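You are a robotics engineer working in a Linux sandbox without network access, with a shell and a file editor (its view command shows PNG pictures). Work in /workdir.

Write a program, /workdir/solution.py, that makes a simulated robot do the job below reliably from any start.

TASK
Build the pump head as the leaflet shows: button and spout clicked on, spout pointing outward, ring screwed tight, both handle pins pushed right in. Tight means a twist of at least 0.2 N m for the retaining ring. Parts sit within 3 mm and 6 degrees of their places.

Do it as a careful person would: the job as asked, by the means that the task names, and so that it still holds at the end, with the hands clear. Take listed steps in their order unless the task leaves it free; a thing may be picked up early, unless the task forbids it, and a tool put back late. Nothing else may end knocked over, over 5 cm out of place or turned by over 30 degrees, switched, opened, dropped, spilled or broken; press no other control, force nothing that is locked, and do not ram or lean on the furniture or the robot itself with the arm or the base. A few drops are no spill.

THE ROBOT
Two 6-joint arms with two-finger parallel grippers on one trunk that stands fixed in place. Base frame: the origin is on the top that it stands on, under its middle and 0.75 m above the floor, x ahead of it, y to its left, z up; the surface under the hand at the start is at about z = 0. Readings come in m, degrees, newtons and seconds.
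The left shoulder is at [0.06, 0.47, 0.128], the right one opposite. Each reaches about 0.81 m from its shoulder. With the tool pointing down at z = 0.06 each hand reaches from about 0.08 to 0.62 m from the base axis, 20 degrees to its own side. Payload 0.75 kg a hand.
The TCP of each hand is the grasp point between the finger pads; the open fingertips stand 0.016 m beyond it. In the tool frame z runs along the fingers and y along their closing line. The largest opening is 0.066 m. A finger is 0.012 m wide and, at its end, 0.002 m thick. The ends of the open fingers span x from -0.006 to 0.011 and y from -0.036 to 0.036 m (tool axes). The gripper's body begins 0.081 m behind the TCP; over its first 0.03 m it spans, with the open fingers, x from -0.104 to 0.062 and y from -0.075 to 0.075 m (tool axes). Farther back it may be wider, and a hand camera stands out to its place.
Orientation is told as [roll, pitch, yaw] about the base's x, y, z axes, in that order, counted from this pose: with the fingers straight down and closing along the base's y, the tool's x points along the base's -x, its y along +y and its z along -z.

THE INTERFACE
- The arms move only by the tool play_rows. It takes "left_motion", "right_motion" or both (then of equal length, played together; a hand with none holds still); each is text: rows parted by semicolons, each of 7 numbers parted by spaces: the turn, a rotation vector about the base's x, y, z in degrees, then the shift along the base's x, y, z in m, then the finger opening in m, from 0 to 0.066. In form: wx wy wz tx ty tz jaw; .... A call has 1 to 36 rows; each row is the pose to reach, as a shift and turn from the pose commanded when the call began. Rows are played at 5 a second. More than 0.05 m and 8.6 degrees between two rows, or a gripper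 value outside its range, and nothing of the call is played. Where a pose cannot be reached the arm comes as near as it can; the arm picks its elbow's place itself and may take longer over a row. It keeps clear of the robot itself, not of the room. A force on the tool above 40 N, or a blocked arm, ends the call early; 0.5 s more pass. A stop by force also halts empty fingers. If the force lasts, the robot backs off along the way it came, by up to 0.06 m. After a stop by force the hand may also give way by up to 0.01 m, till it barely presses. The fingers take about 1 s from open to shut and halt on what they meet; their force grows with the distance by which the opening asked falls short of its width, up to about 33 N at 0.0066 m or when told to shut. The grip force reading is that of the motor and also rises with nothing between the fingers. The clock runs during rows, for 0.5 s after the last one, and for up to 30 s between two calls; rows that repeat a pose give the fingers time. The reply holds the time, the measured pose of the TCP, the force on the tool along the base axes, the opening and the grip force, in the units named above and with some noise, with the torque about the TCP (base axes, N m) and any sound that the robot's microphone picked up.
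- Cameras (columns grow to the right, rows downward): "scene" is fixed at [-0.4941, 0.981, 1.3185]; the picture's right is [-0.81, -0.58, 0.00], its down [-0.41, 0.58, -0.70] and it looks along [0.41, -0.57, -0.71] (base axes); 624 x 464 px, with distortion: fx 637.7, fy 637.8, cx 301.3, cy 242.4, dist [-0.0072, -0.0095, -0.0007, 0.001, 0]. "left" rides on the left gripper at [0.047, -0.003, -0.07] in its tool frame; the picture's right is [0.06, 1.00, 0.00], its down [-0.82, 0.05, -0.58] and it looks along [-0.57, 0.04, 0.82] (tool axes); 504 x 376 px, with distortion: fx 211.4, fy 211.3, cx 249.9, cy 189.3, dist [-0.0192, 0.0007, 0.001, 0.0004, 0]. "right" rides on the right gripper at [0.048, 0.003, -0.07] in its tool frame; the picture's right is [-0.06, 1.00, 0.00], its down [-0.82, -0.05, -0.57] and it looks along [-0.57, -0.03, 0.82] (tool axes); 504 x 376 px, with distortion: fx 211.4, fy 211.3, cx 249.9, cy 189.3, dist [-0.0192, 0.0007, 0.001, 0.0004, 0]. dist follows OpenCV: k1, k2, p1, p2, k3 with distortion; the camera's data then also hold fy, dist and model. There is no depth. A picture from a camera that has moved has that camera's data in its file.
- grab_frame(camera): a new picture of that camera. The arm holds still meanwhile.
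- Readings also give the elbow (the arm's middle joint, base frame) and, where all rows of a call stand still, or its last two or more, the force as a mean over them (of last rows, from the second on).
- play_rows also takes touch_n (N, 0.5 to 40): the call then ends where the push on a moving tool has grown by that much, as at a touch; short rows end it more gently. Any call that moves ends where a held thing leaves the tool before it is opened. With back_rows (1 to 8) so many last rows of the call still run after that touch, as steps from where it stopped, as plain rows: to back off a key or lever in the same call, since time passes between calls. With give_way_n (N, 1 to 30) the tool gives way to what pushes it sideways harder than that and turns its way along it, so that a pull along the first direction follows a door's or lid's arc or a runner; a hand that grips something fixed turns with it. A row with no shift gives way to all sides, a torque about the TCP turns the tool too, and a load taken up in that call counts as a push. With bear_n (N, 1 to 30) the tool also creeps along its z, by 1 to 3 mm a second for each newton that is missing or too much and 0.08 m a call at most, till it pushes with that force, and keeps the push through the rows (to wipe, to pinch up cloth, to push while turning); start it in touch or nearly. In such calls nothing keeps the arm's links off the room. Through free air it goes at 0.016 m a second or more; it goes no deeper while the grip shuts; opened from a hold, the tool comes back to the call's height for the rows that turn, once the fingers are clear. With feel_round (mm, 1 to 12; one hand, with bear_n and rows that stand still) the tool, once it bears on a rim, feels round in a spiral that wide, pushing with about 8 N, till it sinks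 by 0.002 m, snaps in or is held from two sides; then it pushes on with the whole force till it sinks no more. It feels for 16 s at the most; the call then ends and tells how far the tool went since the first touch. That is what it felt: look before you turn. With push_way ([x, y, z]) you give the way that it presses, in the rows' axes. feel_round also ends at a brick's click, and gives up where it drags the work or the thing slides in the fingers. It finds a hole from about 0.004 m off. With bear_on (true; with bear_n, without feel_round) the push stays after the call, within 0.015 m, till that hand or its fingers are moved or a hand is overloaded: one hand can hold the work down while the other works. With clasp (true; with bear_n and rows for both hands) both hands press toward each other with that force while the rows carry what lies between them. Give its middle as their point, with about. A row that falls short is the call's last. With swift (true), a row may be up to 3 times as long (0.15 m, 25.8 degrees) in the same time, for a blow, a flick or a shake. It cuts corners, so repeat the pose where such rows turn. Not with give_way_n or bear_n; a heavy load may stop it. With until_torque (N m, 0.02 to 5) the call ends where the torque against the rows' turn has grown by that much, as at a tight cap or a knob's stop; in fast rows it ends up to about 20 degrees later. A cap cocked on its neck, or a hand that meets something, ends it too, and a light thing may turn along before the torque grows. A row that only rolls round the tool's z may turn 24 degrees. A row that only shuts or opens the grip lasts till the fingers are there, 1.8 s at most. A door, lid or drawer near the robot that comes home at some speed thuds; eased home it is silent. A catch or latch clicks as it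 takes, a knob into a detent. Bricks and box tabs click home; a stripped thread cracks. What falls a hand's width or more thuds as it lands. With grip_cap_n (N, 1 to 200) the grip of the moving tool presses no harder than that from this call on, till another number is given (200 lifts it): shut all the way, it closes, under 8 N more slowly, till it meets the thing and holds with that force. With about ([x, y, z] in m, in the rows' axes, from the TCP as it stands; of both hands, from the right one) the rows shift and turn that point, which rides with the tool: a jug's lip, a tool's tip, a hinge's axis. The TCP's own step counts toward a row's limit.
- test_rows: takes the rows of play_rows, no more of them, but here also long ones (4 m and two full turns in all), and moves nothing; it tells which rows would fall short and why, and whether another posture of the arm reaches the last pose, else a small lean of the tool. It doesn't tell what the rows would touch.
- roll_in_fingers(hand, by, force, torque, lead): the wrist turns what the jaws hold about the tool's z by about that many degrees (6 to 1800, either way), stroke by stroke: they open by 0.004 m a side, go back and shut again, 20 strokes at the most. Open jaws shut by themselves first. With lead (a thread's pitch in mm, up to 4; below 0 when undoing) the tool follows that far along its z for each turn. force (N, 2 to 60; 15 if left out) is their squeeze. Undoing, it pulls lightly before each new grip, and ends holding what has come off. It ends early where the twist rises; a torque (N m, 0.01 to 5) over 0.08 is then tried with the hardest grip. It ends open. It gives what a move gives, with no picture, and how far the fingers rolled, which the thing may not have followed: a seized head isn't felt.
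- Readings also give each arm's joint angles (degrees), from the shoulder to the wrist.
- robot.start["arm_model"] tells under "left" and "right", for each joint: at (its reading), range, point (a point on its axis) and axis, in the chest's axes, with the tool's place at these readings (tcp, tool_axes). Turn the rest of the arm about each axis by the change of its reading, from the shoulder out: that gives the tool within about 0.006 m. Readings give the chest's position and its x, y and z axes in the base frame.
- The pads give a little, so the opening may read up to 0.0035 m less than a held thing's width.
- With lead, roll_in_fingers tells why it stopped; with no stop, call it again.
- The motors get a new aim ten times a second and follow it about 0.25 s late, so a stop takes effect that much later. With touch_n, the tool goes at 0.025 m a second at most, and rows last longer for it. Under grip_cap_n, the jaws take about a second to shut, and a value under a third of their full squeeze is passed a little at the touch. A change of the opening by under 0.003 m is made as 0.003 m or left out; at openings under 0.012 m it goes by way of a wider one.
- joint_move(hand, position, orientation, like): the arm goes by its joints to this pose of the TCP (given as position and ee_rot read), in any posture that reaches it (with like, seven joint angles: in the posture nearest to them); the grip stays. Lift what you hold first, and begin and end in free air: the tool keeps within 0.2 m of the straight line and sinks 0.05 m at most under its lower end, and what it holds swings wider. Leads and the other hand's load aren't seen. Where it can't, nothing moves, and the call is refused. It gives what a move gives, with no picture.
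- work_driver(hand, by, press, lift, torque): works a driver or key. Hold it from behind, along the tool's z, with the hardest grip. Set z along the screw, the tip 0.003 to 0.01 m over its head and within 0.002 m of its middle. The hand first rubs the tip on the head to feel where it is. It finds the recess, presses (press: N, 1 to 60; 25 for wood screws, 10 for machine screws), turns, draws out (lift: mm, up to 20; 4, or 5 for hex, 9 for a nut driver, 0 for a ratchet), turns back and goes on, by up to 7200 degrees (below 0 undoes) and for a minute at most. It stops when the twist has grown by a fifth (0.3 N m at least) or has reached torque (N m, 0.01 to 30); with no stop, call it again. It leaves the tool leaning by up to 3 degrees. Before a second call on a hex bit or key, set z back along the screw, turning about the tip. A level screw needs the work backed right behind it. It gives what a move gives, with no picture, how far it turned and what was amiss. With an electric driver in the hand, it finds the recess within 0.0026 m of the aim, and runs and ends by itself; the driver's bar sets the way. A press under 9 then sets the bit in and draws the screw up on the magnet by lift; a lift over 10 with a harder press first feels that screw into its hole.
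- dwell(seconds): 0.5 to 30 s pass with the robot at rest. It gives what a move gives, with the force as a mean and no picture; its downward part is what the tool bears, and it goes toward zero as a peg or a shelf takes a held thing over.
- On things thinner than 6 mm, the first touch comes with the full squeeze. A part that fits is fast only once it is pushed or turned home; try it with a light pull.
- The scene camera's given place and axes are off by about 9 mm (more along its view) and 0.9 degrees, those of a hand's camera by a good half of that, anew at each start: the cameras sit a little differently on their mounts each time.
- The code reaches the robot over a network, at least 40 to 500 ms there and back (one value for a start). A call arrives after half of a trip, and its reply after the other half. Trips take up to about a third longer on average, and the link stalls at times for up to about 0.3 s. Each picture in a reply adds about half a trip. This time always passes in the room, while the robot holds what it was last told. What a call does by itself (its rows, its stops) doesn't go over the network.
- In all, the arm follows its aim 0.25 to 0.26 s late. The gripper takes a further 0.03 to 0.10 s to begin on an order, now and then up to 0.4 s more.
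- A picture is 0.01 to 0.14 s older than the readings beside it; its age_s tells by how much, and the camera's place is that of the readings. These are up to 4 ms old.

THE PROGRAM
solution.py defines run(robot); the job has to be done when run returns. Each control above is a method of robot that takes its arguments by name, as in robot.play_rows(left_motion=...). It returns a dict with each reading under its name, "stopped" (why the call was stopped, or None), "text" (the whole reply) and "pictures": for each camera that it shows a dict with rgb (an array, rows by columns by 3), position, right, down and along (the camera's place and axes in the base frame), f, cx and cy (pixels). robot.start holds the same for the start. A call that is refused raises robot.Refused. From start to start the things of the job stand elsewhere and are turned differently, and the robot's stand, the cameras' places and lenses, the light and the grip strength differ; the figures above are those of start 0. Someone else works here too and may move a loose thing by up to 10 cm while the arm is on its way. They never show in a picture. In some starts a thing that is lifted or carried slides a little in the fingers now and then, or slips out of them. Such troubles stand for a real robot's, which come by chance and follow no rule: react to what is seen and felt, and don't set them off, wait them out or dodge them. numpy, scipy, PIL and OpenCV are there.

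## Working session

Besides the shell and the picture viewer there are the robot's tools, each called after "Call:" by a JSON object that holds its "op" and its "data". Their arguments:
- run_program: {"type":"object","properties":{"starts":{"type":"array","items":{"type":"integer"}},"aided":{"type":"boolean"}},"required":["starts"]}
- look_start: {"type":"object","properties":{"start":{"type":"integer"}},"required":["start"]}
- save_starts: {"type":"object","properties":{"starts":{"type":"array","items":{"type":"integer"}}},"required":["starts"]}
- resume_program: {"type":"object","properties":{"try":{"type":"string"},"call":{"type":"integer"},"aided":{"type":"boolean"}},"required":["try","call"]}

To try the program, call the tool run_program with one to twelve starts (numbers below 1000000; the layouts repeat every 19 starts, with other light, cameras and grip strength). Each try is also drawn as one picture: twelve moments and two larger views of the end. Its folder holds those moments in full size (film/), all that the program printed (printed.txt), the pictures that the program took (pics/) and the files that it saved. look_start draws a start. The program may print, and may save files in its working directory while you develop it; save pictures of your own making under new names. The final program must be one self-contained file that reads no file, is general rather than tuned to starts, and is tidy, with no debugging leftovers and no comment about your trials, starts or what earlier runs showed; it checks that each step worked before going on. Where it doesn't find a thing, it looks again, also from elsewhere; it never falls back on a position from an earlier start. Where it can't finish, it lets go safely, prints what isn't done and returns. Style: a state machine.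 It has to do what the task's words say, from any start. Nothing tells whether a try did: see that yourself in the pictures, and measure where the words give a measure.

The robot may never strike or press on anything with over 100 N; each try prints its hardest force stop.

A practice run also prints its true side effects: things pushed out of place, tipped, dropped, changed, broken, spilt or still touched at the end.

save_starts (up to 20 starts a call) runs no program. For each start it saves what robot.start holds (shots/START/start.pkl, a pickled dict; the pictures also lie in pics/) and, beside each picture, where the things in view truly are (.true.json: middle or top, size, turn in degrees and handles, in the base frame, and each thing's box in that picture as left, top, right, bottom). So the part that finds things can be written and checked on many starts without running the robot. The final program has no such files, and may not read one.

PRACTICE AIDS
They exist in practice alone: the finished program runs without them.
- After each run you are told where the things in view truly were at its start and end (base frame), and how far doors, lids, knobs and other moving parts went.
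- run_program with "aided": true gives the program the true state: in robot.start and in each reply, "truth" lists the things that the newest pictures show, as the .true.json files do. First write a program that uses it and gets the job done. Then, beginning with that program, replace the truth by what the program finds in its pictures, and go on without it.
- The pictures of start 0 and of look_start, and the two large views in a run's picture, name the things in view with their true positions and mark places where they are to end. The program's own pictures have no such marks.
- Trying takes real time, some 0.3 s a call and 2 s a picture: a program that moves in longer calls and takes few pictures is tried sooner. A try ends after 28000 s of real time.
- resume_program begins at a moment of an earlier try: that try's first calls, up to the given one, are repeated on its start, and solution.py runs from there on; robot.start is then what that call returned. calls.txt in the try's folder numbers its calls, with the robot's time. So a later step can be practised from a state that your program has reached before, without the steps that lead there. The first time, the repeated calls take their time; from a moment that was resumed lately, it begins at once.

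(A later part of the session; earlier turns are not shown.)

```bash
cd /workdir; cat src/88_fitting.py src/70_arm.py
```

```text
# ------------------------------------------------------------------------------------- fitting the parts

PUSHES = 10, 16, 22                                          # N, tried in turn on a part that clicks
PINCHES = 8, 14, 20                                          # N; the last only if the others were not enough
HOOKING = (2.2, 23, -6), (2.2, 15.6, -6), (-1.5, 15.6, -6), (-3, 12.5, -2), (-4, 11, 0)      # aside, out and roll
LAG = 2.4                                                    # mm; a load that lags more than this has met something
CREEP = [0.2, 0.2, 0.2, 0.05, 0.05, 0.05]                    # how far a resting camera may stray from its readings
TIGHT = 0.25                                                 # N m as read, with the wrist's own friction


class Fitter(Hands):
    """While one hand fits a part, the other looks on from the side."""

    def tool_at(self, arm, seat, out=0):
        """The tool's pose when the load is some millimetres out of a seat."""
        return self.pump.value @ seat @ shift(z=out) @ inverse(arm.point())

    def off(self, thing, seat):
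        """How far a thing is from a seat, in mm and degrees along the seat's axes."""
        return gap(inverse(self.pump.value @ seat) @ thing.value, np.eye(4)) / UNITS

    def post(self, option):
        """Posts the other hand to watch the load go to its seat; on its way it looks whether the pump is still there."""
        arm, watcher = option.arm, option.arm.other
        for height in (SAFE_HEIGHT, 0):
            _, M = self.lookout_for(option)
            if M is None:
                raise Trouble(f'the {watcher.name} hand finds no place to look on')
            q = watcher.raised(M, height)
            self.travel(watcher, M if q is None else watcher.tool(q), OPEN)
            self.fit(self.pump, [watcher.look()], 25, turns=range(-6, 7, 2))
        self.lookout = None
        self.watch(arm, drift=6)

    def watch(self, arm, drift=0.5, free=True):
        """Finds the load and the pump in the pictures of both hands at once, as the working arm's joints have them.

        The arm's reckoning may have drifted by some millimetres since the last time. Only a load that is free
        of the pump is seen well enough to tell whether it has slipped."""
        own, far = arm.look(), arm.other.look(self.lookout)
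        pump, reckoned, load = self.pump, own.camera.value, LoadFit(arm, own, [own, far])
        mouth = apply(self.option.seat, FITS[self.part.kind].entry * MM * EZ)

        def nearness(points, contour):
            return 1 + 5 * ramp(np.linalg.norm(points - mouth, axis=1) / MM, 25, 8)

        arm.other.cover(far)
        fixture = [Sight(view, pump.shape, pump, choose=nearness, most=2 * MOST) for view in (far, own)]
        fingers = arm.hand_sights(far, own.camera)
        sights = fixture + load.sights + fingers
        if self.lookout:
            ties = [tie(pump, pump.value, [3, 3, 0.1, 0.05, 0.05, 2]), tie(far.camera, far.camera.value, CREEP)]
        else:
            ties = [pump.resting(), tie(far.camera, far.camera.value, [1, 1, 3, 0.7, 0.7, 0.7])]
            slide(load.sights + fixture + fingers, [load.site.value], grid(*[(9, 1.5)] * 3) * MM, [own.camera], 2)
        ties.append(tie(own.camera, own.camera.value, np.repeat([drift, 0.1 + drift / 10], 3)))
        adjust(sights, ties + [load.tie(SNUG)])
        improve(sights, ties + [load.tie(SNUG)], lambda: slide(
            sights, [pump.spun(a) for a in range(-6, 7, 2)], grid((8, 1), (8, 1), (0, 1)) * MM), 0.03, fixture)
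        slipped = free and improve(sights, ties + [load.tie(SLIPPED)], lambda: load.search(sights), 0.03, load.sights)
        if mean_score(fixture) < 0.22:
            raise Lost(pump)
        load.take_over(slipped)
        for node in (pump, far.camera, own.camera):
            node.value = reckoned @ inverse(own.camera.value) @ node.value
        self.lookout = Node(far.camera.value @ inverse(arm.other.camera(far.q)))
        return own, far

    def offer(self, arm, seat, tolerance):
        """Holds the load at a pose in the housing's frame, till the pictures agree."""
        for _ in range(4):
            arm.settle(self.pump.value @ seat, tolerance, arm.point())
            self.watch(arm)
            if (abs(self.off(arm.load, seat)) < 1.3 * np.array(tolerance)).all():
                return

    def feed(self, arm, seat, stages, lag=LAG):
        """Feeds the load toward its seat, stage by stage; returns whether it followed to the last."""
        for out in stages:
            arm.line(self.tool_at(arm, seat, out), speed=2.5)
            self.watch(arm, free=False)
            if self.off(arm.load, seat)[2] > out + lag:
                return False
        return True

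    def hook(self, arm, seat, stages):
        """Feeds the handle, which fits closely round two lugs.

        One end goes down beside its lug and draws it along, which brings the other lug clear of the other end."""
        for aside, out, roll in HOOKING:
            arm.line(self.tool_at(arm, seat @ shift(0, aside, out) @ turn(EX, roll)), speed=2.5)
        self.watch(arm, free=False)
        return self.off(arm.load, seat)[2] < out + LAG and self.feed(arm, seat, stages)

    def thread(self, arm, seat, stages):
        """Feeds a pin into the handle. If it then misses the hole in the lug, it draws the handle toward its stop."""
        if not self.feed(arm, seat, stages[:-1]):
            return False
        for drawn in (0, 2, 4):
            if drawn:
                self.feed(arm, shift(drawn) @ seat, stages[-2:-1])
            if self.feed(arm, seat, stages[-1:], 4):
                break
        return True

    def press_home(self, arm, seat, clicks):
        """Pushes the load harder and harder till it clicks; returns whether it did."""
        arm.line(self.tool_at(arm, seat), speed=2)
        for force in PUSHES:
            if arm.clicks == clicks:
                arm.play(arm.pushing(-force * EZ, arm.point()))
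        arm.play(arm.easing())
        return arm.clicks > clicks

    def measure(self, part, views):
        """Finds a released part in or over the nearest free seat; raises Lost if it is not there."""
        self.fit(self.pump, views, 5 if self.lookout else 15, turns=(0, -3, 3))
        goal = min((self.pump.value @ seat for seat in self.free_seats(part.kind)), key=lambda M: distance(M, part.value))
        sights, half = sights_of(part, views, [self.pump]), min(FITS[part.kind].entry, 24) / 2
        if sights:
            slide(sights, [goal], (grid((1, 1), (1, 1), (half + 1, 1)) + (half - 1) * EZ) * MM @ goal[:3, :3].T)
            adjust(sights, [tie(part, part.value, [1.5, 1.5, 1.5, 3, 3, 3])])
        if not shown(part, sights):
            raise Lost(part)

    def screw_stroke(self):
        """Takes the ring from above and turns it till it resists or the wrist ends; returns how far it turned freely.

        Pressing down keeps the housing from turning on the mat before the ring is tight."""
        def cost(option):
            arm, M = option.arm, self.pump.value @ option.tool
            return arm.strain(M) + np.nan_to_num(abs(arm.side * arm.readings(M)[0][5] / DEG - 160)) / 5

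        _, arm, grip, *_ = min(self.screwings(), key=cost)
        self.park(arm.other)
        M = self.pump.value @ grip.tool
        self.travel(arm, M @ shift(z=-35), OPEN)
        self.fit(self.pump, [arm.look()], 20, None)
        M = pose(M[:3, :3], apply(self.pump.value, grip.tool[:3, 3]))
        arm.way_out = M @ shift(z=-30)
        arm.line(M @ shift(z=-16))
        arm.settle(M @ shift(z=-14), [1, 1, 3, 1, 1, 10], tries=3)
        arm.line(M, speed=5)
        arm.settle(M, [0.6, 0.6, 1, 0.5, 0.5, 10])
        self.grasp(arm, self.pump, grip)
        arm.play(arm.pushing(-min(0.8 * arm.squeeze, 24) * EZ, np.eye(4)))
        twists = []
        while arm.side * arm.aim[5] > -135 * DEG and sum(twist > TIGHT for twist in twists[-2:]) < 2:
            arm.play([arm.aim - np.r_[np.zeros(5), arm.side * a * DEG] for a in (6, 12, 18, 24, 30, 30)])
            twists.append(arm.torque[2])
        arm.play(arm.easing())
        self.let_go(arm)
        return 30 * sum(twist <= TIGHT for twist in twists)

    def pinch_teams(self):
        seats = FITS['pin'].seats
        return [[self.pokings(arm, seat) for arm, seat in zip(self.arms, order)] for order in (seats, seats[::-1])]

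    def pins_out(self, seats=FITS['pin'].seats):
        """How far each fitted pin stands out of the nearest of some seats."""
        return {pin: min(distance(M, seat) for seat in seats) for pin, M in self.fitted.items() if pin.kind == 'pin'}

    def pinch_pins(self, forces):
        """Pushes both pins in at once with the fingertips of both hands, so that each hand backs the other."""
        pokes = min(([self.easiest(role) for role in team] for team in self.pinch_teams()),
                    key=lambda team: sum(map(first, team)))
        if any(poke is None for _, poke in pokes):
            raise Trouble('the pins cannot be reached from both sides')
        (left, right), pokes = self.arms, [poke for _, poke in pokes]

        def tool(poke, before, home=False):
            """The tool's pose some millimetres before a pin's head, where that is now or where it belongs."""
            out = 0 if home else min(self.pins_out([poke.seat]).values())
            return self.pump.value @ pose(p=poke.seat[:3, 2] * (out + before) * MM) @ poke.tool

        self.park(right)
        for arm, poke in zip(self.arms, pokes):
            M = pose(tool(poke, 0)[:3, :3], self.pump.centre()) @ shift(z=-120)
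            self.travel(arm, arm.tool(arm.raised(M, 0)), OPEN)
            self.fit(self.pump, [arm.look()], 20 if arm is left else 10, (0, -3, 3))
            self.travel(arm, tool(poke, 20) @ shift(z=-15), 0, floor=0)
            arm.way_out = arm.pose()
            arm.line(tool(poke, 7))
            arm.settle(tool(poke, 3), [1, 1, 1, 3, 3, 3])
        for home, poke in itertools.product((False, True), pokes):
            poke.arm.line(tool(poke, -1, home), speed=2)
        for force in forces:
            aims = [poke.arm.pushing(-force * (self.pump.value @ poke.seat)[:3, 2], poke.grip.site) for poke in pokes]
            left.play(aims[0], others=aims[1])
        left.play(left.easing(), others=right.easing())
        for arm in self.arms:
            arm.leave()
# ------------------------------------------------------------------------------------------- the arms

OPEN = 66
STIFFNESS = np.array([165, 265, 280, 52, 120, 20])            # N m for each radian that a joint is held back
JOINT_SETS = [3, 4, 5], [0, 3, 4, 5], [0, 2, 3, 4, 5], [0, 1, 3, 4, 5], [0, 1, 2, 3, 4, 5]   # the finest first


class Trouble(Exception):
    """A step did not go as it should."""


class Lost(Trouble):
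    """A thing is not where it was thought to be."""

    def __init__(self, thing):
        super().__init__(f'the {thing.kind} is not where it was')
        thing.lost = True


class Arm(Eye):
    """A soft arm. Its joints rest below their aim and stick, so each aim has to lead its joint."""

    def __init__(self, robot, name):
        super().__init__(name, robot.start)
        self.robot, self.other = robot, None
        self.load = self.grip = None                         # the thing in the hand and the grip on it
        self.taken = self.held = None                        # the grip's site in the tool's frame, when last sure and now
        self.asked, self.aim, self.clicks = OPEN, None, 0
        self.way_out = None                                  # while the hand is in a tight place: the pose to leave by
        self.read(robot.start)

    def read(self, reply):
        self.q = backward(self.side, read_pose(reply, self.name))
        self.opening = reply[self.name + '_gripper_width'] / MM
        self.force = np.array(reply.get(self.name + '_mean force') or reply[self.name + '_contact_force'])
        self.torque, self.squeeze = np.array(reply[self.name + '_torque']), reply[self.name + '_grip_force']

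    def pose(self):
        return self.tool(self.q)

    def point(self):
        """The load's pose in the tool's frame."""
        return self.held @ inverse(self.grip.site)

    def dots(self):
        """Dots on the hand and its load."""
        dots = apply(self.pose(), hand_dots(round(self.opening)))
        return np.vstack([dots, apply(self.pose() @ self.point(), self.load.shape.dots[::5])]) if self.load else dots

    def load_box(self):
        """The box round the load in the tool's frame, in millimetres."""
        if self.load:
            corners = apply(self.point(), self.load.shape.corners) / MM
            return np.array([corners.min(0), corners.max(0)])

    def look(self, correction=None):
        """A new view, from where the joints put the camera; a correction of that place may be known."""
        view = self.view(self.robot.grab_frame(camera=self.name)['pictures'][self.name], self.q, self.opening)
        if correction:
            view.camera.value = correction.value @ view.camera.value
        beside = hand(round(self.other.opening)).triangles(inverse(view.camera.value) @ self.other.pose())
        view.cover(np.vstack([view.covers, beside]))
        return view

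    def hand_sights(self, view, camera):
        """The sights of this hand, which rides with its camera, in a view of the other hand."""
        def slim_part(points, contour):
            return contour & (points[:, 2] > -45 * MM)
        tool = inverse(self.mount.value)
        return [Sight(view, shape, camera, tool @ shift(y=side * self.opening / 2), choose=slim_part, most=MOST / 2)
                for side, shape in FINGERS.items()] + [Sight(view, HAND_BODY, camera, tool, weight=0)]

    # ---- reach

    def readings(self, M):
        """The joint readings at which the tool truly stands at one or many poses, and their room in degrees."""
        q = backward(self.side, M)
        q = 2 * q - self.true_joints(q)
        return q, np.minimum(q - LOWEST, HIGHEST - q) / DEG

    def joints(self, M):
        q, room = self.readings(M)
        return q if (room > 0).all() else None

    def strain(self, M):
        """How awkward one or many poses are, from 0 up; endless if out of reach."""
        q, room = self.readings(M)
        near_ends = ramp(room, np.array([4, 5, 35, 30, 15, 25]), 0) @ [2, 1, 3, 1, 1, 1]
        return np.where((room > [1, 1, 12, 2, 2, 2]).all(-1), near_ends + 0.5 * levers(q)[..., 1], np.inf)

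    def raised(self, M, height):
        """The joint readings for the pose M, lifted till fingers and load are above a height, and leant if need be."""
        lowest = apply(M, np.vstack([TIP_Z * EZ, *([box_corners(self.load_box())] if self.load else [])]) * MM)[:, 2].min()
        outward = unit((M[:3, 3] - SHOULDER * [1, self.side, 1]) * [1, 1, 0])
        for lean in (0, 8, 16, 25, 35):
            q = self.joints(nudge(M, np.r_[EZ * max(0, height * MM - lowest), np.cross(outward, EZ) * lean * DEG]))
            if q is not None:
                return q

    # ---- orders

    def lead(self, q, way):
        """How far the aim has to lie from q to move each joint one way (-1 or 1), or to leave it at rest (0)."""
        load = levers(q)
        sag = np.array([0, 0.16, 0, 0, 0, 0]) + load * [0, 1.7, 0.47, 0.31, 0.16, 0]
        stick = np.array([0.13, 0.47, 0.38, 0.13, 0.2, 0.14]) + abs(load) * [0, 0.94, 0, 0, 0, 0]
        return (way * stick - sag) * DEG

    def home(self, q):
        """Goes to some joint readings by an absolute order, after which the aim is known exactly."""
        aim = q + self.lead(q, 0)
        M = forward(self.side, aim)
        angles = Rotation.from_matrix(M[:3, :3] @ DOWN[:3, :3]).as_euler('xyz', degrees=True)
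        self.note(self.robot.joint_move(hand=self.name, position=M[:3, 3].tolist(), orientation=angles.tolist()), aim)

    def rows(self, aims):
        start = forward(self.side, self.aim)
        steps = [gap(forward(self.side, q), start) for q in aims]
        return ';'.join('%.4f %.4f %.4f %.6f %.6f %.6f %.4f' % (*d[3:] / DEG, *d[:3], self.asked * MM) for d in steps)

    def play(self, aims, opening=None, others=None, **options):
        """Sends the aims as rows of one call, with the other arm's if there are any."""
        self.asked = self.asked if opening is None else min(opening, OPEN)
        orders = {self: aims, self.other: others} if others else {self: aims}
        reply = self.robot.play_rows(**{arm.name + '_motion': arm.rows(a) for arm, a in orders.items()}, **options)
        self.other.read(reply)
        for arm, a in orders.items():
            arm.note(reply, a[-1])
        self.clicks += len(re.findall('snap|click', reply['text']))
        if self.load and ('left the tool' in str(reply['stopped']) or self.opening < 0.4 * self.grip.width):
            raise Lost(self.drop())
        if reply['stopped']:
            raise Trouble(f"the {self.name} arm was stopped: {reply['stopped']}")

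    def note(self, reply, aim):
        self.read(reply)
        if reply['stopped']:
            self.aim = self.q.copy()
        elif re.search('out of reach|f[ae]ll short', reply['text']):
            self.aim = self.q + self.lead(self.q, 0)
        else:
            self.aim = np.array(aim)

    def drop(self):
        """Notes that the load has left the hand, and where; returns it."""
        thing, self.load = self.load, None
        thing.value = self.pose() @ self.point()
        return thing

    # ---- moves

    def step(self, change, rows=1):
        """Moves the joints by a small change and leaves them at rest."""
        q, way = self.q, ways(change)
        aims = [q + change * k / rows + self.lead(q, way) for k in [*range(rows + 1), rows, rows]]
        self.play(aims + [q + change + self.lead(q, 0)])

    def settle(self, goal, tolerance, point=np.eye(4), tries=8):
        """Steps till a pose that rides with the tool is at the goal, within a tolerance along the goal's axes."""
        scale = np.kron(np.eye(2), goal[:3, :3].T) / (UNITS * tolerance)[:, None]
        extra = np.zeros(6)
        for _ in range(tries):
            miss = scale @ gap(goal, self.pose() @ point)
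            if abs(miss).max() < 1:
                return
            slopes = scale @ jacobian(self.side, self.true_joints(self.q), point)
            for joints in JOINT_SETS:
                change = np.zeros(6)
                change[joints] = np.linalg.lstsq(slopes[:, joints], miss, rcond=None)[0]
                if abs(miss - slopes @ change).max() < 0.75:
                    break
            if abs(change).max() > 5 * DEG:
                self.line(goal @ inverse(point), speed=5)
                continue
            before = self.q
            self.step(change + extra * ways(change), 1 + int(abs(change).max() / (2 * DEG)))
            stuck = (change != 0) & (abs(self.q - before) < 0.04 * DEG)
            extra = np.where(stuck, np.minimum(extra + 0.07 * DEG, 0.3 * DEG), 0)

    def follow(self, path, opening=None, **options):
        """Plays a path of joint readings and leaves the joints at rest."""
        path = np.array([self.q, *path])
        way = ways(np.diff(path, axis=0))
        aims = [q + self.lead(q, w) for q, w in zip([*path, path[-1], path[-1]], [way[0], *way, way[-1], 0])]
        for part in np.array_split(aims, (len(aims) + 13) // 14):
            self.play(part, opening, **options)

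    def swing(self, *corners, opening=None):
        """Goes through some joint readings, from each to the next on the shortest way of the joints."""
        self.follow(joint_path([self.q, *corners]), opening, swift=True)

    def line(self, M, opening=None, speed=15):
        """Goes to the pose M on a straight line, by up to speed mm a row."""
        start = self.pose()
        d = gap(M, start)
        rows = int(1.3 * max(np.linalg.norm(d[:3]) / MM / speed, np.linalg.norm(d[3:]) / DEG / 5)) + 1
        path, room = self.readings(np.array([nudge(start, d * f) for f in eased(rows)]))
        if not (room > -0.8).all():
            raise Trouble(f'the {self.name} arm cannot reach there')
        self.follow(path, opening)

    def leave(self):
        """Goes straight out of a tight place."""
        M, self.way_out = self.way_out, None
        self.line(M, speed=8)

    def pushing(self, force, point):
        """Aims that build up a force (N, base axes) at a pose that rides with the tool, and keep it a while."""
        q, slopes = self.q, jacobian(self.side, self.true_joints(self.q), point)
        way = ways(np.linalg.solve(slopes, np.r_[unit(force) * 2 * MM, 0, 0, 0]))
        return [q + self.lead(q, way) + slopes[:3].T @ force / STIFFNESS * min(1, k / 5) for k in range(8)]

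    def easing(self):
        """Aims that take all push off the tool."""
        return list(np.linspace(self.aim, self.q + self.lead(self.q, 0), 4)[1:])

    def fingers(self, opening):
        """Moves the fingers alone."""
        self.play([self.aim] * 3, opening)


def ways(change):
    return np.clip(change / (0.02 * DEG), -1, 1)


def joint_path(corners):
    """The rows of joint readings on a way through some corners, slower at each of them."""
    path = []
    for a, b in zip(corners, corners[1:]):
        turned = np.abs(b - a) / DEG
        if turned.max() > 0.01:
            rows = int(max(turned @ [0.21, 0.21, 0.17, 0.08, 0.08, 0], turned.sum() / 11)) + 2
            path += [a + (b - a) * f for f in eased(rows)]
    return path or corners[-1:]


def eased(n):
    """n fractions of a way, with a soft start and a soft end."""
    t = np.arange(1, n + 1) / n
    return t - 0.6 * np.sin(2 * np.pi * t) / (2 * np.pi)
```

```bash
cd /workdir; cat src/50_fit.py src/30_models.py; cat dev/runner.py; cat dev/pe.py dev/pe2.py dev/sl.py
```

```text
# ---------------------------------------------------------------------------- fitting models to edges

MOST = 100                                                   # pixels; a longer outline tells no more than this


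class Node:
    """A pose that an adjustment may change."""
    size = 6
    step = staticmethod(nudge)

    def __init__(self, value, free=True):
        self.value, self.free, self.spread = value.copy(), free, np.zeros((self.size, self.size))


class Numbers(Node):
    """Plain numbers that an adjustment may change."""
    step = staticmethod(np.add)

    def __init__(self, values):
        self.size = len(values)
        super().__init__(np.array(values, float))


WORLD = Node(np.eye(4), free=False)


class Sight:
    """A shape, placed on a node by an offset, as one view shows it. With no weight it only covers others."""

    def __init__(self, view, shape, node, offset=np.eye(4), weight=1.0, camera=None, choose=None, most=np.inf):
        self.view, self.shape, self.node, self.offset, self.weight = view, shape, node, offset, weight
        self.camera, self.choose, self.most = camera or view.camera, choose, most
        self.count, self.score = 0, 0.0

    def pose(self):
        return inverse(self.camera.value) @ self.node.value @ self.offset

    def trace(self, others, spacing=2.5):
        """Takes the edge points that should be visible now; returns their directions.

        The walls of a glossy thing mirror the mat, so there only the edges of its upper faces are trusted."""
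        self.edge, self.t, contour = self.view.outline(self.shape, self.pose(), others, spacing)
        self.points, directions = self.shape.on_edges(self.edge, self.t)
        self.clear = np.where(self.shape.glossy[self.edge], self.shape.topside[self.edge], contour)
        self.trust = np.where(self.clear, 1, 0.4)
        if self.choose:
            self.trust = self.trust * self.choose(self.points, contour)
        self.trust = self.trust / max(1, self.trust.sum() * spacing / self.most)
        self.count = self.trust.sum()
        return directions

    def upper_dots(self, others, most=200):
        """The visible dots on the shape's upward faces, in the camera's frame."""
        shape, M = self.shape, self.pose()
        k = np.flatnonzero(shape.normals[shape.dot_face] @ (self.node.value @ self.offset)[2, :3] > 0.4)
        k = k[::1 + len(k) // most]
        points = apply(M, shape.dots[k])
        return points[self.view.shows(points, [shape.triangles(M), *others])]

    def paint_marks(self, others):
        """How well the picture suits the paint at each visible dot of the shape, but for those on glossy walls."""
        shape, M = self.shape, self.pose()
        faces, points = shape.dot_face[shape.few], apply(M, shape.dots[shape.few])
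        seen = self.view.shows(points, [shape.triangles(M), *others])
        seen &= (shape.paint[faces] != PAINTS.index('gloss')) | (shape.normals[faces, 2] > 0.5)
        columns, rows = self.view.project(points[seen]).round().astype(int).T
        return self.view.paints()[rows, columns, shape.paint[faces[seen]]] / 255

    def search(self, others, reach):
        M, directions = self.pose(), self.trace(others)
        if self.count:
            self.uv, self.normal = self.view.normals(apply(M, self.points), directions @ M[:3, :3].T)
            self.offsets, self.strengths = self.view.edge_peaks(self.uv, self.normal, reach)

    def equations(self, width):
        """The least-squares term of the edge points, each matched with its likeliest edge."""
        P = apply(self.pose(), self.points)
        misses = self.offsets - np.sum((self.view.project(P) - self.uv) * self.normal, 1)[:, None]
        liking = self.strengths / (1 + (misses / width) ** 2)
        best = np.arange(len(P)), liking.argmax(1)
        miss = misses[best]
        weight = self.weight * self.trust * liking[best] / (1 + (miss / width) ** 2) / (1 + width ** 2)
        self.score = float(self.trust @ (self.strengths[best] * np.exp(-0.8 * miss ** 2)) / self.count)
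        n = self.normal * self.view.focal
        pull = np.c_[n, -np.sum(n * P[:, :2], 1) / P[:, 2]] / P[:, 2:] @ self.camera.value[:3, :3].T
        world = apply(self.camera.value, P)
        nodes = [node for node in (self.node, self.camera) if node.free]
        slopes = [np.c_[pull, np.cross(world - n.value[:3, 3], pull)] * (1 if n is self.node else -1) for n in nodes]
        return nodes, np.hstack(slopes) if nodes else None, miss, weight


class Tie:
    """Something known beforehand: misses(), in standard deviations, should be small."""

    def __init__(self, nodes, misses):
        self.nodes, self.misses = [node for node in nodes if node.free], misses

    def slopes(self):
        now, columns = self.misses(), []
        for node in self.nodes:
            value = node.value
            for step in np.eye(node.size) * 1e-6:
                node.value = node.step(value, step)
                columns.append((now - self.misses()) / 1e-6)
            node.value = value
        return np.array(columns).reshape(-1, len(now)).T


def tie(node, M, sigma, on=WORLD):
    """The node stands at pose M in the frame of another; sigma is in mm and degrees, in that frame's axes."""
    return Tie([node, on], lambda: gap(inverse(on.value) @ node.value, M) / (UNITS * sigma))


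def solve(terms):
    """One least-squares step; each term holds free nodes, slopes, misses and weights."""
    nodes = list(dict.fromkeys(node for term in terms for node in term[0]))
    ends = np.cumsum([0] + [node.size for node in nodes])
    place = {node: np.arange(start, start + node.size) for node, start in zip(nodes, ends)}
    normal, right = np.eye(ends[-1]) * 1e-3, np.zeros(ends[-1])
    for group, slopes, misses, weights in terms:
        if group:
            k = np.concatenate([place[node] for node in group])
            normal[np.ix_(k, k)] += (slopes.T * weights) @ slopes
            right[k] += slopes.T @ (weights * misses)
    spread = np.linalg.inv(normal)
    step = spread @ right
    for node, k in place.items():
        node.value, node.spread = node.step(node.value, step[k]), spread[np.ix_(k, k)]


def adjust(sights, ties=(), reaches=(4, 2, 2)):
    """Moves all free nodes till the shapes' edges lie on the pictures' edges and the ties are kept."""
    for reach in reaches:
        for sight, others in covering(sights):
            sight.search(others, reach)
        slopes = [t.slopes() for t in ties]
        for width in np.maximum(reach * np.array([0.6, 0.35, 0.2, 0.2]), 0.5):
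            solve([s.equations(width) for s in sights if s.weight and s.count]
                  + [(t.nodes, slope, t.misses(), 1) for t, slope in zip(ties, slopes)])


def improve(sights, ties, search, margin, judges):
    """Adjusts anew after a search; keeps the outcome only if the judging sights score better by a margin."""
    poses, score = {node: node.value for s in sights for node in (s.node, s.camera)}, mean_score(judges)
    scores = {sight: (sight.score, sight.count) for sight in sights}
    search()
    adjust(sights, ties)
    if mean_score(judges) > score + margin:
        return True
    for node in poses:
        node.value = poses[node]
    for sight in sights:
        sight.score, sight.count = scores[sight]
    return False


def covering(sights):
    """Each sight that has weight, with the triangles of the other shapes that may cover it in its view."""
    poses = [s.pose() for s in sights]
    centres = np.array([apply(M, s.shape.centre) for s, M in zip(sights, poses)])
    sizes = np.arcsin(np.minimum([s.shape.radius for s in sights] / np.linalg.norm(centres, axis=1), 1))
    near = np.arccos(np.clip(unit(centres) @ unit(centres).T, -1, 1)) < sizes + sizes[:, None]
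    for sight, row in zip(sights, near):
        if sight.weight:
            yield sight, [s.shape.triangles(M) for s, M, close in zip(sights, poses, row)
                          if close and s.view is sight.view and s is not sight]


def mean_score(sights):
    return sum(s.score * s.count for s in sights) / (sum(s.count for s in sights) + 1e-9)
# --------------------------------------------------------------------------------------------- models

PAINTS = ['black', 'gloss', 'slate', 'grey', 'white', 'steel', 'red', 'orange', 'yellow', 'green']


def finger(side):
    """A finger in the tool's frame when the grip is shut."""
    loops = []
    for z, bulge in ((-80, 0), (-60, 5), (-53, 7), (-47, 6), (-41, 3.2), (-37, 0), (16, 0)):
        d = 16 - z
        far, near, outer = -1.9 - 0.36 * min(d, 72), 7.9 + 0.2 * min(d, 72) + bulge, 2 + 0.43 * min(d, 60)
        loop = np.array([(far, 0.1 * d, z), (near, 0.12 * d, z), (near, outer, z), (far, outer, z)])
        loops.append((loop * [1, side, 1])[::side])
    return Shape(black=[skin(loops)])


FINGERS = {side: finger(side) for side in (1, -1)}
HAND_BOXES = np.array([[(28, -26, -101), (78, 26, -58)], [(-104, -75, -200), (62, 75, -81)]])   # camera, body
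HAND_BODY = Shape(black=[box(*ends.T.ravel()) for ends in HAND_BOXES])


@functools.lru_cache(8)
def hand(opening):
    return HAND_BODY.joined([(shape, shift(y=side * opening / 2)) for side, shape in FINGERS.items()])


@functools.lru_cache(8)
def hand_dots(opening):
    dots = hand(opening).dots
    return np.vstack([dots[::12], dots[dots[:, 2] > -0.03]])


def housing():
    body = lathe([(56, 0), (56, 25.2), (53.9, 27.3), (40.1, 27.3), (40.1, 43.8), (38.3, 45.6), (26.7, 45.6), (26.7, 54),
                  (24.7, 54), (24.7, 14), (8.5, 14), (8.5, 25.8), (4.2, 25.8), (4.2, 14)], 40)
    socket = lathe([(11.7, 16), (11.7, 30), (5, 30), (5, 18)], 20, (64.2, 0, 0))
    pieces = [body, socket, box(50, 74.8, -11, 11, 10.6, 16.8), box(-74.4, -50, -15.2, 15.2, 9, 25.9)]
    for s in (1, -1):
        pieces += [box(-9.1, 9.1, 38.5 * s, 41 * s, 25, 44), box(10.3, 14.7, 42 * s, 51.5 * s, 25, 35.4)]
    return Shape(gloss=pieces)


def handle():
    path = np.vstack([(9.7, 47.7), arc((-45.6, 23.4), 24.3, 90, 180, 7),
                      arc((-45.6, -23.4), 24.3, 180, 270, 7), (9.7, -47.7)])
    section = np.array([(-6.3, 0), (6.3, 0), (6.3, 14.4), (-6.3, 14.4)])
    holes = [lathe([(2.6, 41.35), (2.6, 54.05)], 12, (0, 0, 7.8), turn(EX, 90 * s)) for s in (1, -1)]
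    return Shape(slate=[sweep(np.c_[path, np.zeros(len(path))], section, EZ)] + holes)


def spout():
    path = np.vstack([(0, 26.8), arc((32.5, 15), 11.8, 90, 19, 6), (46.9, 9.4)])
    hub = lathe([(4.7, 0), (4.7, 11.2), (8.4, 11.2), (8.4, 31.5), (7.3, 34), (4.9, 35)], 16)
    return Shape(black=[hub], steel=[sweep(np.insert(path, 1, 0, 1), circle(4.3, 12), EY)])


def tray():
    posts = [lathe([(7, 7), (7, 21.2), (3, 21.2), (3, 9)], 16, (-35.1, -75.1, 0)),
             lathe([(8.8, 7), (8.8, 17)], 16, (-35.1, -10, 0)),
             lathe([(11, 7), (11, 21.5), (5.1, 21.5), (5.1, 9)], 20, (-12, 65, 0)), box(-42, -31.7, 59, 71, 7, 29.7)]
    posts += [box(36 + 2.5 * s, 36 + 7.5 * s, y - 2, y + 2, 7, 18) for y in (-66, -51, 9, 24) for s in (1, -1)]
    return Shape(grey=[box(-70, 70, -110, 110, 0, 8)], white=posts)


SHAPES = {
    'housing': housing(), 'handle': handle(), 'spout': spout(), 'tray': tray(),
    'valve': Shape(orange=[lathe([(2.6, 0), (2.6, 13), (8.2, 13), (8.2, 14.6), (4.9, 14.6), (4.9, 34)], 16)]),
    'spring': Shape(steel=[hoop([(11.5, 0), (11.5, 34), (10.1, 34), (10.1, 0)], 20)]),
    'bellows': Shape(white=[lathe([(23.9, 0), (23.9, 37.7), (5.5, 37.7), (5.5, 46)], 32)]),
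    'button': Shape(red=[lathe([(23.9, 0), (23.9, 1.5), (20.9, 1.5), (19.6, 18)], 32)]),
    'ring': Shape(grey=[hoop([(29.9, 0), (29.8, 19), (21, 19), (21, 17.4), (28, 17.4), (28, 0)])]),
    'pin': Shape(steel=[lathe([(1.3, 0), (2.3, 1.5), (2.3, 25)], 12)],
                 yellow=[lathe([(6.2, 24.2), (6.2, 34.4), (3.5, 34.7)], 16)]),
}
"Dev only: runs the state machine with a checkpoint before each state and a log in log.txt."
from exp import *
import traceback
def tr(robot,name):
    return ' '.join('(%d %d %d y%d t%d)'%(*np.round(np.array(c)/MM),y,t) for c,y,t,_ in true(robot,name))
LAST={}
def instrument(job,log):
    def wrap(name,after):
        f=getattr(Job,name)
        def g(self,*a,**k):
            try: r=f(self,*a,**k)
            except Trouble as e: log('   ',name,'!!',e,after(self,a,None)); raise
            log('   ',name,after(self,a,r)); return r
        setattr(Job,name,g)
    sh,fi,im=core.shown,core.find,core.improve
    def shown(t,sights):
        LAST['shown']='sc %s paint %.2f'%(np.array([s.score for s in sights if s.weight]),np.mean(paint_marks(sights)+[0])); return sh(t,sights)
    def find(*a):
        r=fi(*a); LAST['find']=r.score if r else -1; return r
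    def improve(sights,*a):
        r=im(sights,*a); LAST['scores']=np.array([s.score for s in sights if s.weight]); return r
    core.shown,core.find,core.improve=shown,find,improve
    def pic(b,views,name):
        if PICS[0]: snap(b,views,'p%04d_%s'%(b.robot.n,name),2)
    def fitlog(b,a,r):
        t=a[0]
        if t.lost: snap(b,a[1],'lost%04d_%s'%(b.robot.n,t.kind),2)
        return '%s %s at %s yaw %d true %s'%(t.kind,LAST.pop('shown',''),(t.centre()/MM).round(),heading(t.value[:3,0]),tr(b.robot,NAME.get(t.kind,t.kind)))
    wrap('fit',fitlog)
    def watchlog(b,a,r):
        if r: pic(b,r,'watch')
        return '%d %s sc %s true %s | %s'%(b.robot.n,b.off(a[0].load,b.option.seat).round(1) if a[0].load else '',LAST.get('scores'),tr(b.robot,NAME[b.part.kind]),tr(b.robot,'housing'))
    wrap('watch',watchlog)
    wrap('take',lambda b,a,r:'%s %s w %.1f z %s held %s'%(a[0].name,a[1].kind,a[0].opening,a[0].pose()[:3,2],(gap(a[0].held,a[2].held)/UNITS).round(1) if a[0].load else ''))
    def mlog(b,a,r):
        t=a[0]; snap(b,a[1],'m%04d_%s'%(b.robot.n,t.kind),2); off=min((b.off(t,s) for s in FITS[t.kind].seats),key=lambda o:np.linalg.norm(o[:3]))
        return '%s off %s %s true %s | %s'%(t.kind,off.round(1),LAST.pop('shown',''),tr(b.robot,NAME[t.kind]),tr(b.robot,'housing'))
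    wrap('measure',mlog)
    wrap('locate',lambda b,a,r:'%s lost %s sc %.2f at %s z %s true %s'%(a[0].kind,a[0].lost,LAST['find'],(a[0].centre()/MM).round(),a[0].value[:3,2],tr(b.robot,NAME.get(a[0].kind,a[0].kind))))
    wrap('press_home',lambda b,a,r:'%s F %s'%(r,a[0].force))
    wrap('screw_stroke',lambda b,a,r:'%s'%r)
PICS=[0]
def go(robot,run=None,tag=None,until=None,pics=0,before=None):
    robot=Spy(robot); f=open('log.txt','w'); PICS[0]=pics
    def log(*a): print(*a,file=f,flush=True)
    job=restore(robot,f'{run}_start{here()}',tag) if run else Job(robot); instrument(job,log)
    state=getattr(job,tag.split('_',1)[1]) if run else job.survey
    if before: state=before(job) or state
    real=sys.stdout
    class Tee:
        def write(s,x): real.write(x); f.write(x); f.flush()
        def flush(s): pass
    sys.stdout=Tee()
    try:
        while state:
            name=state.__name__
            if name!='choose': log('==',robot.n,'t',robot.last.get('clock'),name,job.steps[:1]); save(job,f'{robot.n}_{name}')
            if until and until(job,name): break
            state=job.advance(state)
    except Exception: log(traceback.format_exc()); print(traceback.format_exc()[-400:])
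    sys.stdout=real
def dropping(plan,seed=0):
    "dev hook: lets each listed kind fall once near the pump; plan = {kind: (least, most) mm from the place over its seat}"
    rng=np.random.default_rng(seed); real=Job.insert; plan=dict(plan)
    def insert(self):
        k=self.part.kind
        if k not in plan: return real(self)
        r=rng.uniform(*plan.pop(k)); a=rng.uniform(0,2*np.pi); arm=self.option.arm; self.park(arm.other)
        for _ in range(8):
            M=shift(r*np.cos(a),r*np.sin(a))@self.pump.value@self.option.above; a+=0.8
            if arm.joints(M) is not None: break
        self.travel(arm,M); t=arm.drop(); arm.fingers(OPEN); print('DROP',k,round(r),file=open('drops.txt','a'))
        raise Lost(t)
    Job.insert=insert
"search for a dropped part in the first three views of a search state"
from rp import *
def views_of(run,tag,count=3):
    job,it=state(run,tag); views=[]
    for n,a in it:
        views.append(a.look())
        if len(views)==count: break
    return job,views
if __name__=='__main__':
    run,tag=sys.argv[1:3]; job,views=views_of(run,tag); t=job.part; t0=time.time()
    H=perches(t,views,job.standing()); print('time',time.time()-t0,true(job.robot,NAME[t.kind]))
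    for M in H[:6]: print((apply(M,t.shape.centre)/MM).round(),round(angle(M[:3,2],EZ)),round(heading(M[:3,0]))+90)
    f=find(t,views,job.standing(),job.ground*0,H); print(f.score,f.centre()/MM,angle(f.value[:3,2],EZ),heading(f.value[:3,0])+90,time.time()-t0)
    t.value=f.value; snap(job,views,'/workdir/v/a',1)
"candidates of a search for a dropped part"
from pe import *
import core
run,tag=sys.argv[1:3]; job,views=views_of(run,tag); t=job.part; job.fit(job.pump,views); known=job.standing(); T=true(job.robot,NAME[t.kind]); print(T)
real=core.adjust
def adjust(s,*a):
    real(s,*a); th=s[0].node; print('  ',(th.centre()/MM).round(),round(angle(th.value[:3,2],EZ)),'sc %.2f paint %.2f'%(mean_score(s),np.mean(paint_marks(s))),np.array([x.score for x in s if x.weight]))
core.adjust=adjust
near=cv2.erode(job.ground,disc(0.01))*(np.linalg.norm(PLAN-t.centre()[:2],axis=2)<0.18)
H=perches(t,views,known)
for M in H[:4]: print((apply(M,t.shape.centre)/MM).round(),round(angle(M[:3,2],EZ)))
print('near truth',[i for i,M in enumerate(H) if np.linalg.norm(apply(M,t.shape.centre)-T[0][0])<0.012][:10])
find(t,views,known,near,[(-0.05,M) for M in H]); print('flat only'); find(t,views,known,near)
"short log: states with call numbers, watch depths, measures, troubles"
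import sys,re
for run in sys.argv[1:]:
    out=[]
    for l in open(f'/workdir/runs/{run}/log.txt'):
        s=l.strip()
        if l.startswith('=='):
            p=l.split(); out.append('\n%s %s%s:'%(p[1],p[4],p[5].strip("[]'").join(' _')[:-1] if len(p)>5 else '') if p[4] in('insert','pinch','recover','search','relay') else '')
        elif s.startswith('watch') and '!!' not in s: out.append('%.0f'%float(re.search(r'\[([^]]*)\]',s).group(1).split()[2]))
        elif s.startswith('measure') and '!!' not in s: out.append('m(%s)'%' '.join(re.search(r'\[([^]]*)\]',s).group(1).split()[:3]))
        elif not l.startswith('   '): out.append('['+s+']')
    print(run,re.sub(' +',' ',' '.join(out)))
```

```bash
cd /workdir; grep -v watch runs/038_start41/log.txt | tail -60 | cut -c1-260; ls runs/038_start41 | head -60
```

```text
== 400 t 828.7 arrange ['bellows']
== 400 t 828.7 fetch ['bellows']
    fit bellows sc [0.46] paint 0.77 at [135. 250.  20.] yaw 39 true (135 250 23 y-128 t90)
    fit bellows sc [0.46 0.53] paint 0.78 at [136. 248.  24.] yaw 50 true (135 250 23 y-128 t90)
    take left bellows w 46.2 z [-0.28  0.32 -0.9 ] held [-0.2 -0.  -0.1 -0.1 -0.2  0.2]
== 415 t None fetch ['bellows']
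    fit bellows sc [0.72] paint 0.83 at [269. -90.  77.] yaw -121 true (270 -88 76 y67 t32)
    fit bellows sc [0.57 0.7 ] paint 0.87 at [269. -90.  76.] yaw -122 true (271 -88 76 y67 t32)
    take right bellows w 10.1 z [-0.02  0.67 -0.75] held [ 0.7  0.1  0.5 -0.3  0.1  0.6]
== 431 t None fetch ['bellows']
== 431 t None insert ['bellows']
    fit housing sc [0.42] paint 0.80 at [230.  39.  27.] yaw 59 true (231 41 27 y151 t0)
    fit housing sc [0.44] paint 0.83 at [230.  39.  27.] yaw 59 true (231 41 27 y151 t0)
== 463 t 944.6 check ['bellows']
    fit housing sc [0.51 0.4 ] paint 0.83 at [231.  40.  27.] yaw 59 true (231 41 27 y151 t0)
    measure bellows off [ 0.2 -0.   0.2  1.1  0.2  0. ] sc [0.69 0.58] paint 0.93 true (232 40 43 y97 t0) | (231 41 27 y151 t0)
== 465 t None arrange ['button']
== 465 t None fetch ['button']
== 465 t None relay ['button']
    fit button sc [0.62] paint 0.62 at [ 91. -79.   6.] yaw -2 true (91 -80 9 y-75 t0)
    fit button sc [0.63 0.59] paint 0.73 at [ 91. -79.   7.] yaw -3 true (91 -80 9 y-75 t0)
    take right button w 39.5 z [-0.43  0.28 -0.86] held [-0.1  0.   0.4  0.  -1.   0.1]
    fit button sc [0.65] paint 0.73 at [ 270. -150.    9.] yaw -32 true (273 -149 9 y-104 t0)
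== 487 t None arrange ['button']
== 487 t None fetch ['button']
    fit button sc [0.48] paint 0.82 at [ 271. -150.    9.] yaw -35 true (273 -149 9 y-104 t0)
    fit button sc [0.59 0.47] paint 0.87 at [ 271. -150.    9.] yaw -34 true (273 -149 9 y-104 t0)
    take right button w 39.2 z [ 0.03  0.15 -0.99] held [ 0.1 -0.   1.3 -0.1  0.7 -0.1]
== 498 t None fetch ['button']
== 498 t None insert ['button']
insert: the button is not where it was
== 501 t 1010.8 recover ['button']
== 503 t 1012.5 search ['button']
    fit housing sc [0.47 0.41 0.44] paint 0.87 at [231.  39.  34.] yaw 60 true (232 41 27 y151 t0)
    locate button lost False sc 0.52 at [164.   3.  25.] z [-0.69 -0.12  0.71] true (165 4 23 y-93 t48)
== 516 t None arrange ['button']
== 516 t None fetch ['button']
== 516 t None relay ['button']
    fit button sc [0.62] paint 0.91 at [165.   4.  22.] yaw -161 true (165 4 23 y-93 t48)
    fit button sc [0.65 0.65] paint 0.90 at [165.   4.  22.] yaw -165 true (165 4 23 y-93 t48)
    take !! the right arm cannot reach there right button w 39.5 z [-0.01  0.33 -0.94] held [-0.3  0.   0.5  0.   0.1  0. ]
relay: the right arm cannot reach there
== 528 t 1072.7 recover ['button']
== 530 t 1074.3 arrange ['button']
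== 530 t 1074.3 fetch ['button']
== 530 t 1074.3 relay ['button']
relay: the right arm finds no clear way
== 530 t 1074.3 recover ['button']
== 532 t 1076.2 arrange ['button']
== 532 t 1076.2 fetch ['button']
== 532 t 1076.2 relay ['button']
relay: the right arm finds no clear way
== 532 t 1076.2 recover ['button']
== 534 t 1078.2 arrange ['button']
== 534 t 1078.2 fetch ['button']
== 534 t 1078.2 relay ['button']
relay: no grip brings the button to its place
== 534 t 1078.2 finish ['button']
finish: the right arm cannot reach there
Not done: the button is not fitted; the ring is not fitted; the ring is not tight; the spout is not fitted; the handle is not fitted; the pin is not fitted; the pin is not fitted; the pins are not pushed right in
calls.pkl
calls.txt
drops.txt
film
film.png
log.txt
lost0336_bellows.png
lost0350_bellows.png
m0158_valve.png
m0297_spring.png
m0465_bellows.png
marks.txt
pics
printed.txt
solution.py
state_0_survey.pkl
state_111_fetch.pkl
state_129_fetch.pkl
state_129_insert.pkl
state_156_check.pkl
state_158_arrange.pkl
state_158_fetch.pkl
state_172_fetch.pkl
state_172_insert.pkl
state_176_recover.pkl
state_178_search.pkl
state_239_arrange.pkl
state_239_fetch.pkl
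state_251_fetch.pkl
state_269_fetch.pkl
state_269_insert.pkl
state_295_check.pkl
state_297_arrange.pkl
state_297_fetch.pkl
state_311_fetch.pkl
state_311_insert.pkl
state_316_recover.pkl
state_318_search.pkl
state_332_arrange.pkl
state_332_fetch.pkl
state_336_recover.pkl
state_338_search.pkl
state_348_arrange.pkl
state_348_fetch.pkl
state_350_recover.pkl
state_352_search.pkl
state_400_arrange.pkl
state_400_fetch.pkl
state_415_fetch.pkl
state_431_fetch.pkl
state_431_insert.pkl
state_463_check.pkl
state_465_arrange.pkl
state_465_fetch.pkl
state_465_relay.pkl
state_487_arrange.pkl
state_487_fetch.pkl
state_48_arrange.pkl
state_498_fetch.pkl
state_498_insert.pkl
```

```bash
cd /workdir; cat dev/rp.py dev/exp.py dev/spy.py dev/ed.py dev/p1.py
```

```text
"Dev only: offline replay of recorded pictures against a checkpointed job."
from exp import *
import functools
@functools.lru_cache(2)
def allcalls(run): return {n:(name,k,r) for n,name,k,r in calls(run)}
def marks(run): return [(int(l.split()[1]),l.split()[0]) for l in open(f'/workdir/runs/{run}/marks.txt')]
class Fake:
    class Refused(Exception): pass
    def __init__(s): s.pics={}; s.truth=None; s.n=0
    def grab_frame(s,camera): return s.pics[camera]
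def state(run,tag):
    "job, and an iterator that plays the state's calls and yields at each picture"
    fake=Fake(); job=restore(fake,run,tag); C=allcalls(run); n0=fake.n
    n1=min([n for n,_ in marks(run) if n>n0]+[max(C)])
    def play():
        for n in range(n0+1,n1+1):
            name,k,r=C[n]; fake.n=n
            if r.get('truth'): fake.truth=r['truth']
            if name=='grab_frame': fake.pics[k['camera']]=r; yield n,next(a for a in job.arms if a.name==k['camera'])
            elif 'left_position' in r:
                for a in job.arms: a.read(r)
    return job,play()
def tags(run,what): return [t for n,t in marks(run) if t.split('_',1)[1] in what]
"Dev only: checkpoints and reports for experiments."
import sys,time,io,os,glob; from core import *; from spy import *; import core
GALL={(n,k,i,j):g for n,D in (('F',FITTING),('P',SHIFTING)) for k,fs in D.items() for i,f in enumerate(fs) for j,g in enumerate(f)}; GID={id(g):k for k,g in GALL.items()}
def grip(k):
    if k[0]=='grip': return GALL.get(k[1]) or GALL[k[1][:2]+(0,0)]
    for key,g in GALL.items():
        if key[:2]==k[1] and np.allclose(g.site,k[2],atol=1e-6) and np.allclose(g.held,k[3],atol=1e-6): return g
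    g=Grip(k[2],k[4],0); g.held=k[3]; g.tool=g.site@inverse(g.held); return g
class P(pickle.Pickler):
    def persistent_id(s,o): return 'robot' if isinstance(o,Spy) else 'world' if o is WORLD else 'shape' if isinstance(o,Shape) else ('G',GID[id(o)][:2],o.site,o.held,o.width) if id(o) in GID else None
class U(pickle.Unpickler):
    def persistent_load(s,k): return s.robot if k=='robot' else WORLD if k=='world' else None if k=='shape' else grip(k)
    def find_class(s,m,n): return TOP[0] if m=='core' and n in('Fitter','Watch','Hands','Bench','Job') else super().find_class(m,n)
TOP=[[c for c in vars(core).values() if isinstance(c,type) and issubclass(c,Bench)][-1]]
def save(b,tag):
    with open(f'state_{tag}.pkl','wb') as f: P(f).dump((b.robot.n,b))
    open("marks.txt","a").write(f"{tag} {b.robot.n}\n")
def restore(robot,run,tag):
    u=U(open(f'/workdir/runs/{run}/state_{tag}.pkl','rb')); u.robot=robot; n,b=u.load()
    if robot: robot.n=n
    for t in b.things+list(b.fitted): t.shape=SHAPES[t.kind]
    for o,new in [(t,Thing(t.kind)) for t in b.things+list(b.fitted)]:
        for k,v in vars(new).items():
            if not hasattr(o,k): setattr(o,k,v)
    b.reshape()
    return b
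def true(robot,name):
    return [(t['centre'],t['yaw'],t['tilt'],t['foot_top_z']) for t in robot.truth or [] if name in t['name']]
def snap(b,views,name,z=2):
    from lay import draw
    items=[(t.shape,t.value) for t in b.things if not t.lost or t is getattr(b,'part',0) or t is b.pump]
    def hands(v): return [(sh,a.pose()@shift(y=sd*a.opening/2)) for a in b.arms if a.name!=v.eye.name for sd,sh in FINGERS.items()]
    cv2.imwrite(f'{name}.png',np.hstack([draw(v,items+hands(v),z) for v in (views if isinstance(views,(list,tuple)) else [views])]))
def rel(robot,name):
    a=true(robot,name); h=true(robot,'housing')
    return (((np.array(a[0][0][:2])-h[0][0][:2])/MM).round().tolist(), a[0][2], a[0][3]) if a and h else (a,h)
NAME=dict(valve='valve',spring='spring',bellows='bellows',button='pump button',ring='retaining',spout='spout',handle='carrying',pin='pin')
def sounds(r): return [l for l in r['text'].split('\n') if not l.startswith(('left_','right_','chest','clock','left joints','right joints'))]
def here(): return os.getcwd().split('start')[-1]
"Dev only: wraps the robot, logging all calls."
import pickle,time,numpy as np
np.set_printoptions(precision=2,suppress=True,linewidth=200)
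class Spy:
    def __init__(s,robot,n=0): s.robot=robot; s.start=robot.start; s.Refused=robot.Refused; s.n=n; s.log=open('calls.pkl','wb'); s.truth=robot.start.get('truth'); s.last=robot.start
    def __getattr__(s,name):
        def call(**k):
            s.n+=1; r=getattr(s.robot,name)(**k)
            if r.get('truth'): s.truth=r['truth']
            s.last=r; pickle.dump((s.n,name,k,r),s.log); s.log.flush(); return r
        return call
def calls(run):
    f=open(f'/workdir/runs/{run}/calls.pkl','rb')
    while True:
        try: yield pickle.load(f)
        except EOFError: return
def sub(f,*pairs):
    f='/workdir/src/'+f; s=open(f).read()
    for a,b in pairs:
        assert a in s,(f,a); s=s.replace(a,b)
    open(f,'w').write(s)
def cut(f,a,b,new):
    "replaces from a up to (not including) b"
    f='/workdir/src/'+f; s=open(f).read(); i=s.index(a); j=s.index(b,i) if b else len(s); open(f,'w').write(s[:i]+new+s[j:])
"Offline: plans every step of every layout, with perfect moves."
from d3 import *
def job(s):
    b=Job(Fake(s)); f,b.ground=pickle.load(open(f'/workdir/dev/ba/found{s}.pkl','rb')); b.scenery=scenery(b.ground)
    for t,(k,M) in zip(b.things,f): t.value=M; t.lost=False
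    for a in b.arms: a.q=a.joints(parking(a))
    return b
def one(s):
    b=job(s); out=[f'{s:2d}']; t0=time.time()
    for step in STEPS:
        if step=='screw': continue
        th=b.part=b.thing(step)
        for k in range(2):
            b.steps=STEPS[STEPS.index(step):]; move=b.pump_move(b.teams())
            if move:
                b.pump.value=move[2]; out.append('M%s(%d,%d,%d)'%(move[0].name[0],*move[2][:2,3]*100,heading(move[2][:3,0])))
            if not th: break
            c,o=b.easiest(b.fittings(th))
            if o: break
            h=b.holds(th,SHIFTING[step]+FITTING[step])
            if not h: break
            a=h[0].arm; q=a.q; a.load,a.grip,a.held=th,h[0].grip,h[0].grip.held; a.q=a.joints(th.value@a.grip.tool); th.value=b.free_spot(a); a.load=None; a.q=q
            out.append('RELAY%s %.1f (%d,%d)'%(a.name[0],h[0].cost,*th.centre()[:2]*100))
        if th:
            if not o: out.append(step+' NONE'); b.things.remove(th); continue
            out.append('%s %s%s %.1f w%.1f'%(step[:3],o.arm.name[0],'*%d,%d'%tuple(o.route.first.site[[0,2],3]/MM) if o.route.first else '',c,b.lookout_for(o)[0]))
            b.join(th,o.seat)
        else: out.append('pinch %.1f'%min(sum(b.easiest(r)[0] for r in team) for team in b.pinch_teams()))
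    print('|'.join(out),'%ds'%(time.time()-t0),flush=True)
if __name__=='__main__':
    with Pool(2) as p: p.map(one,list(map(int,sys.argv[1:])) or range(19),1)
```

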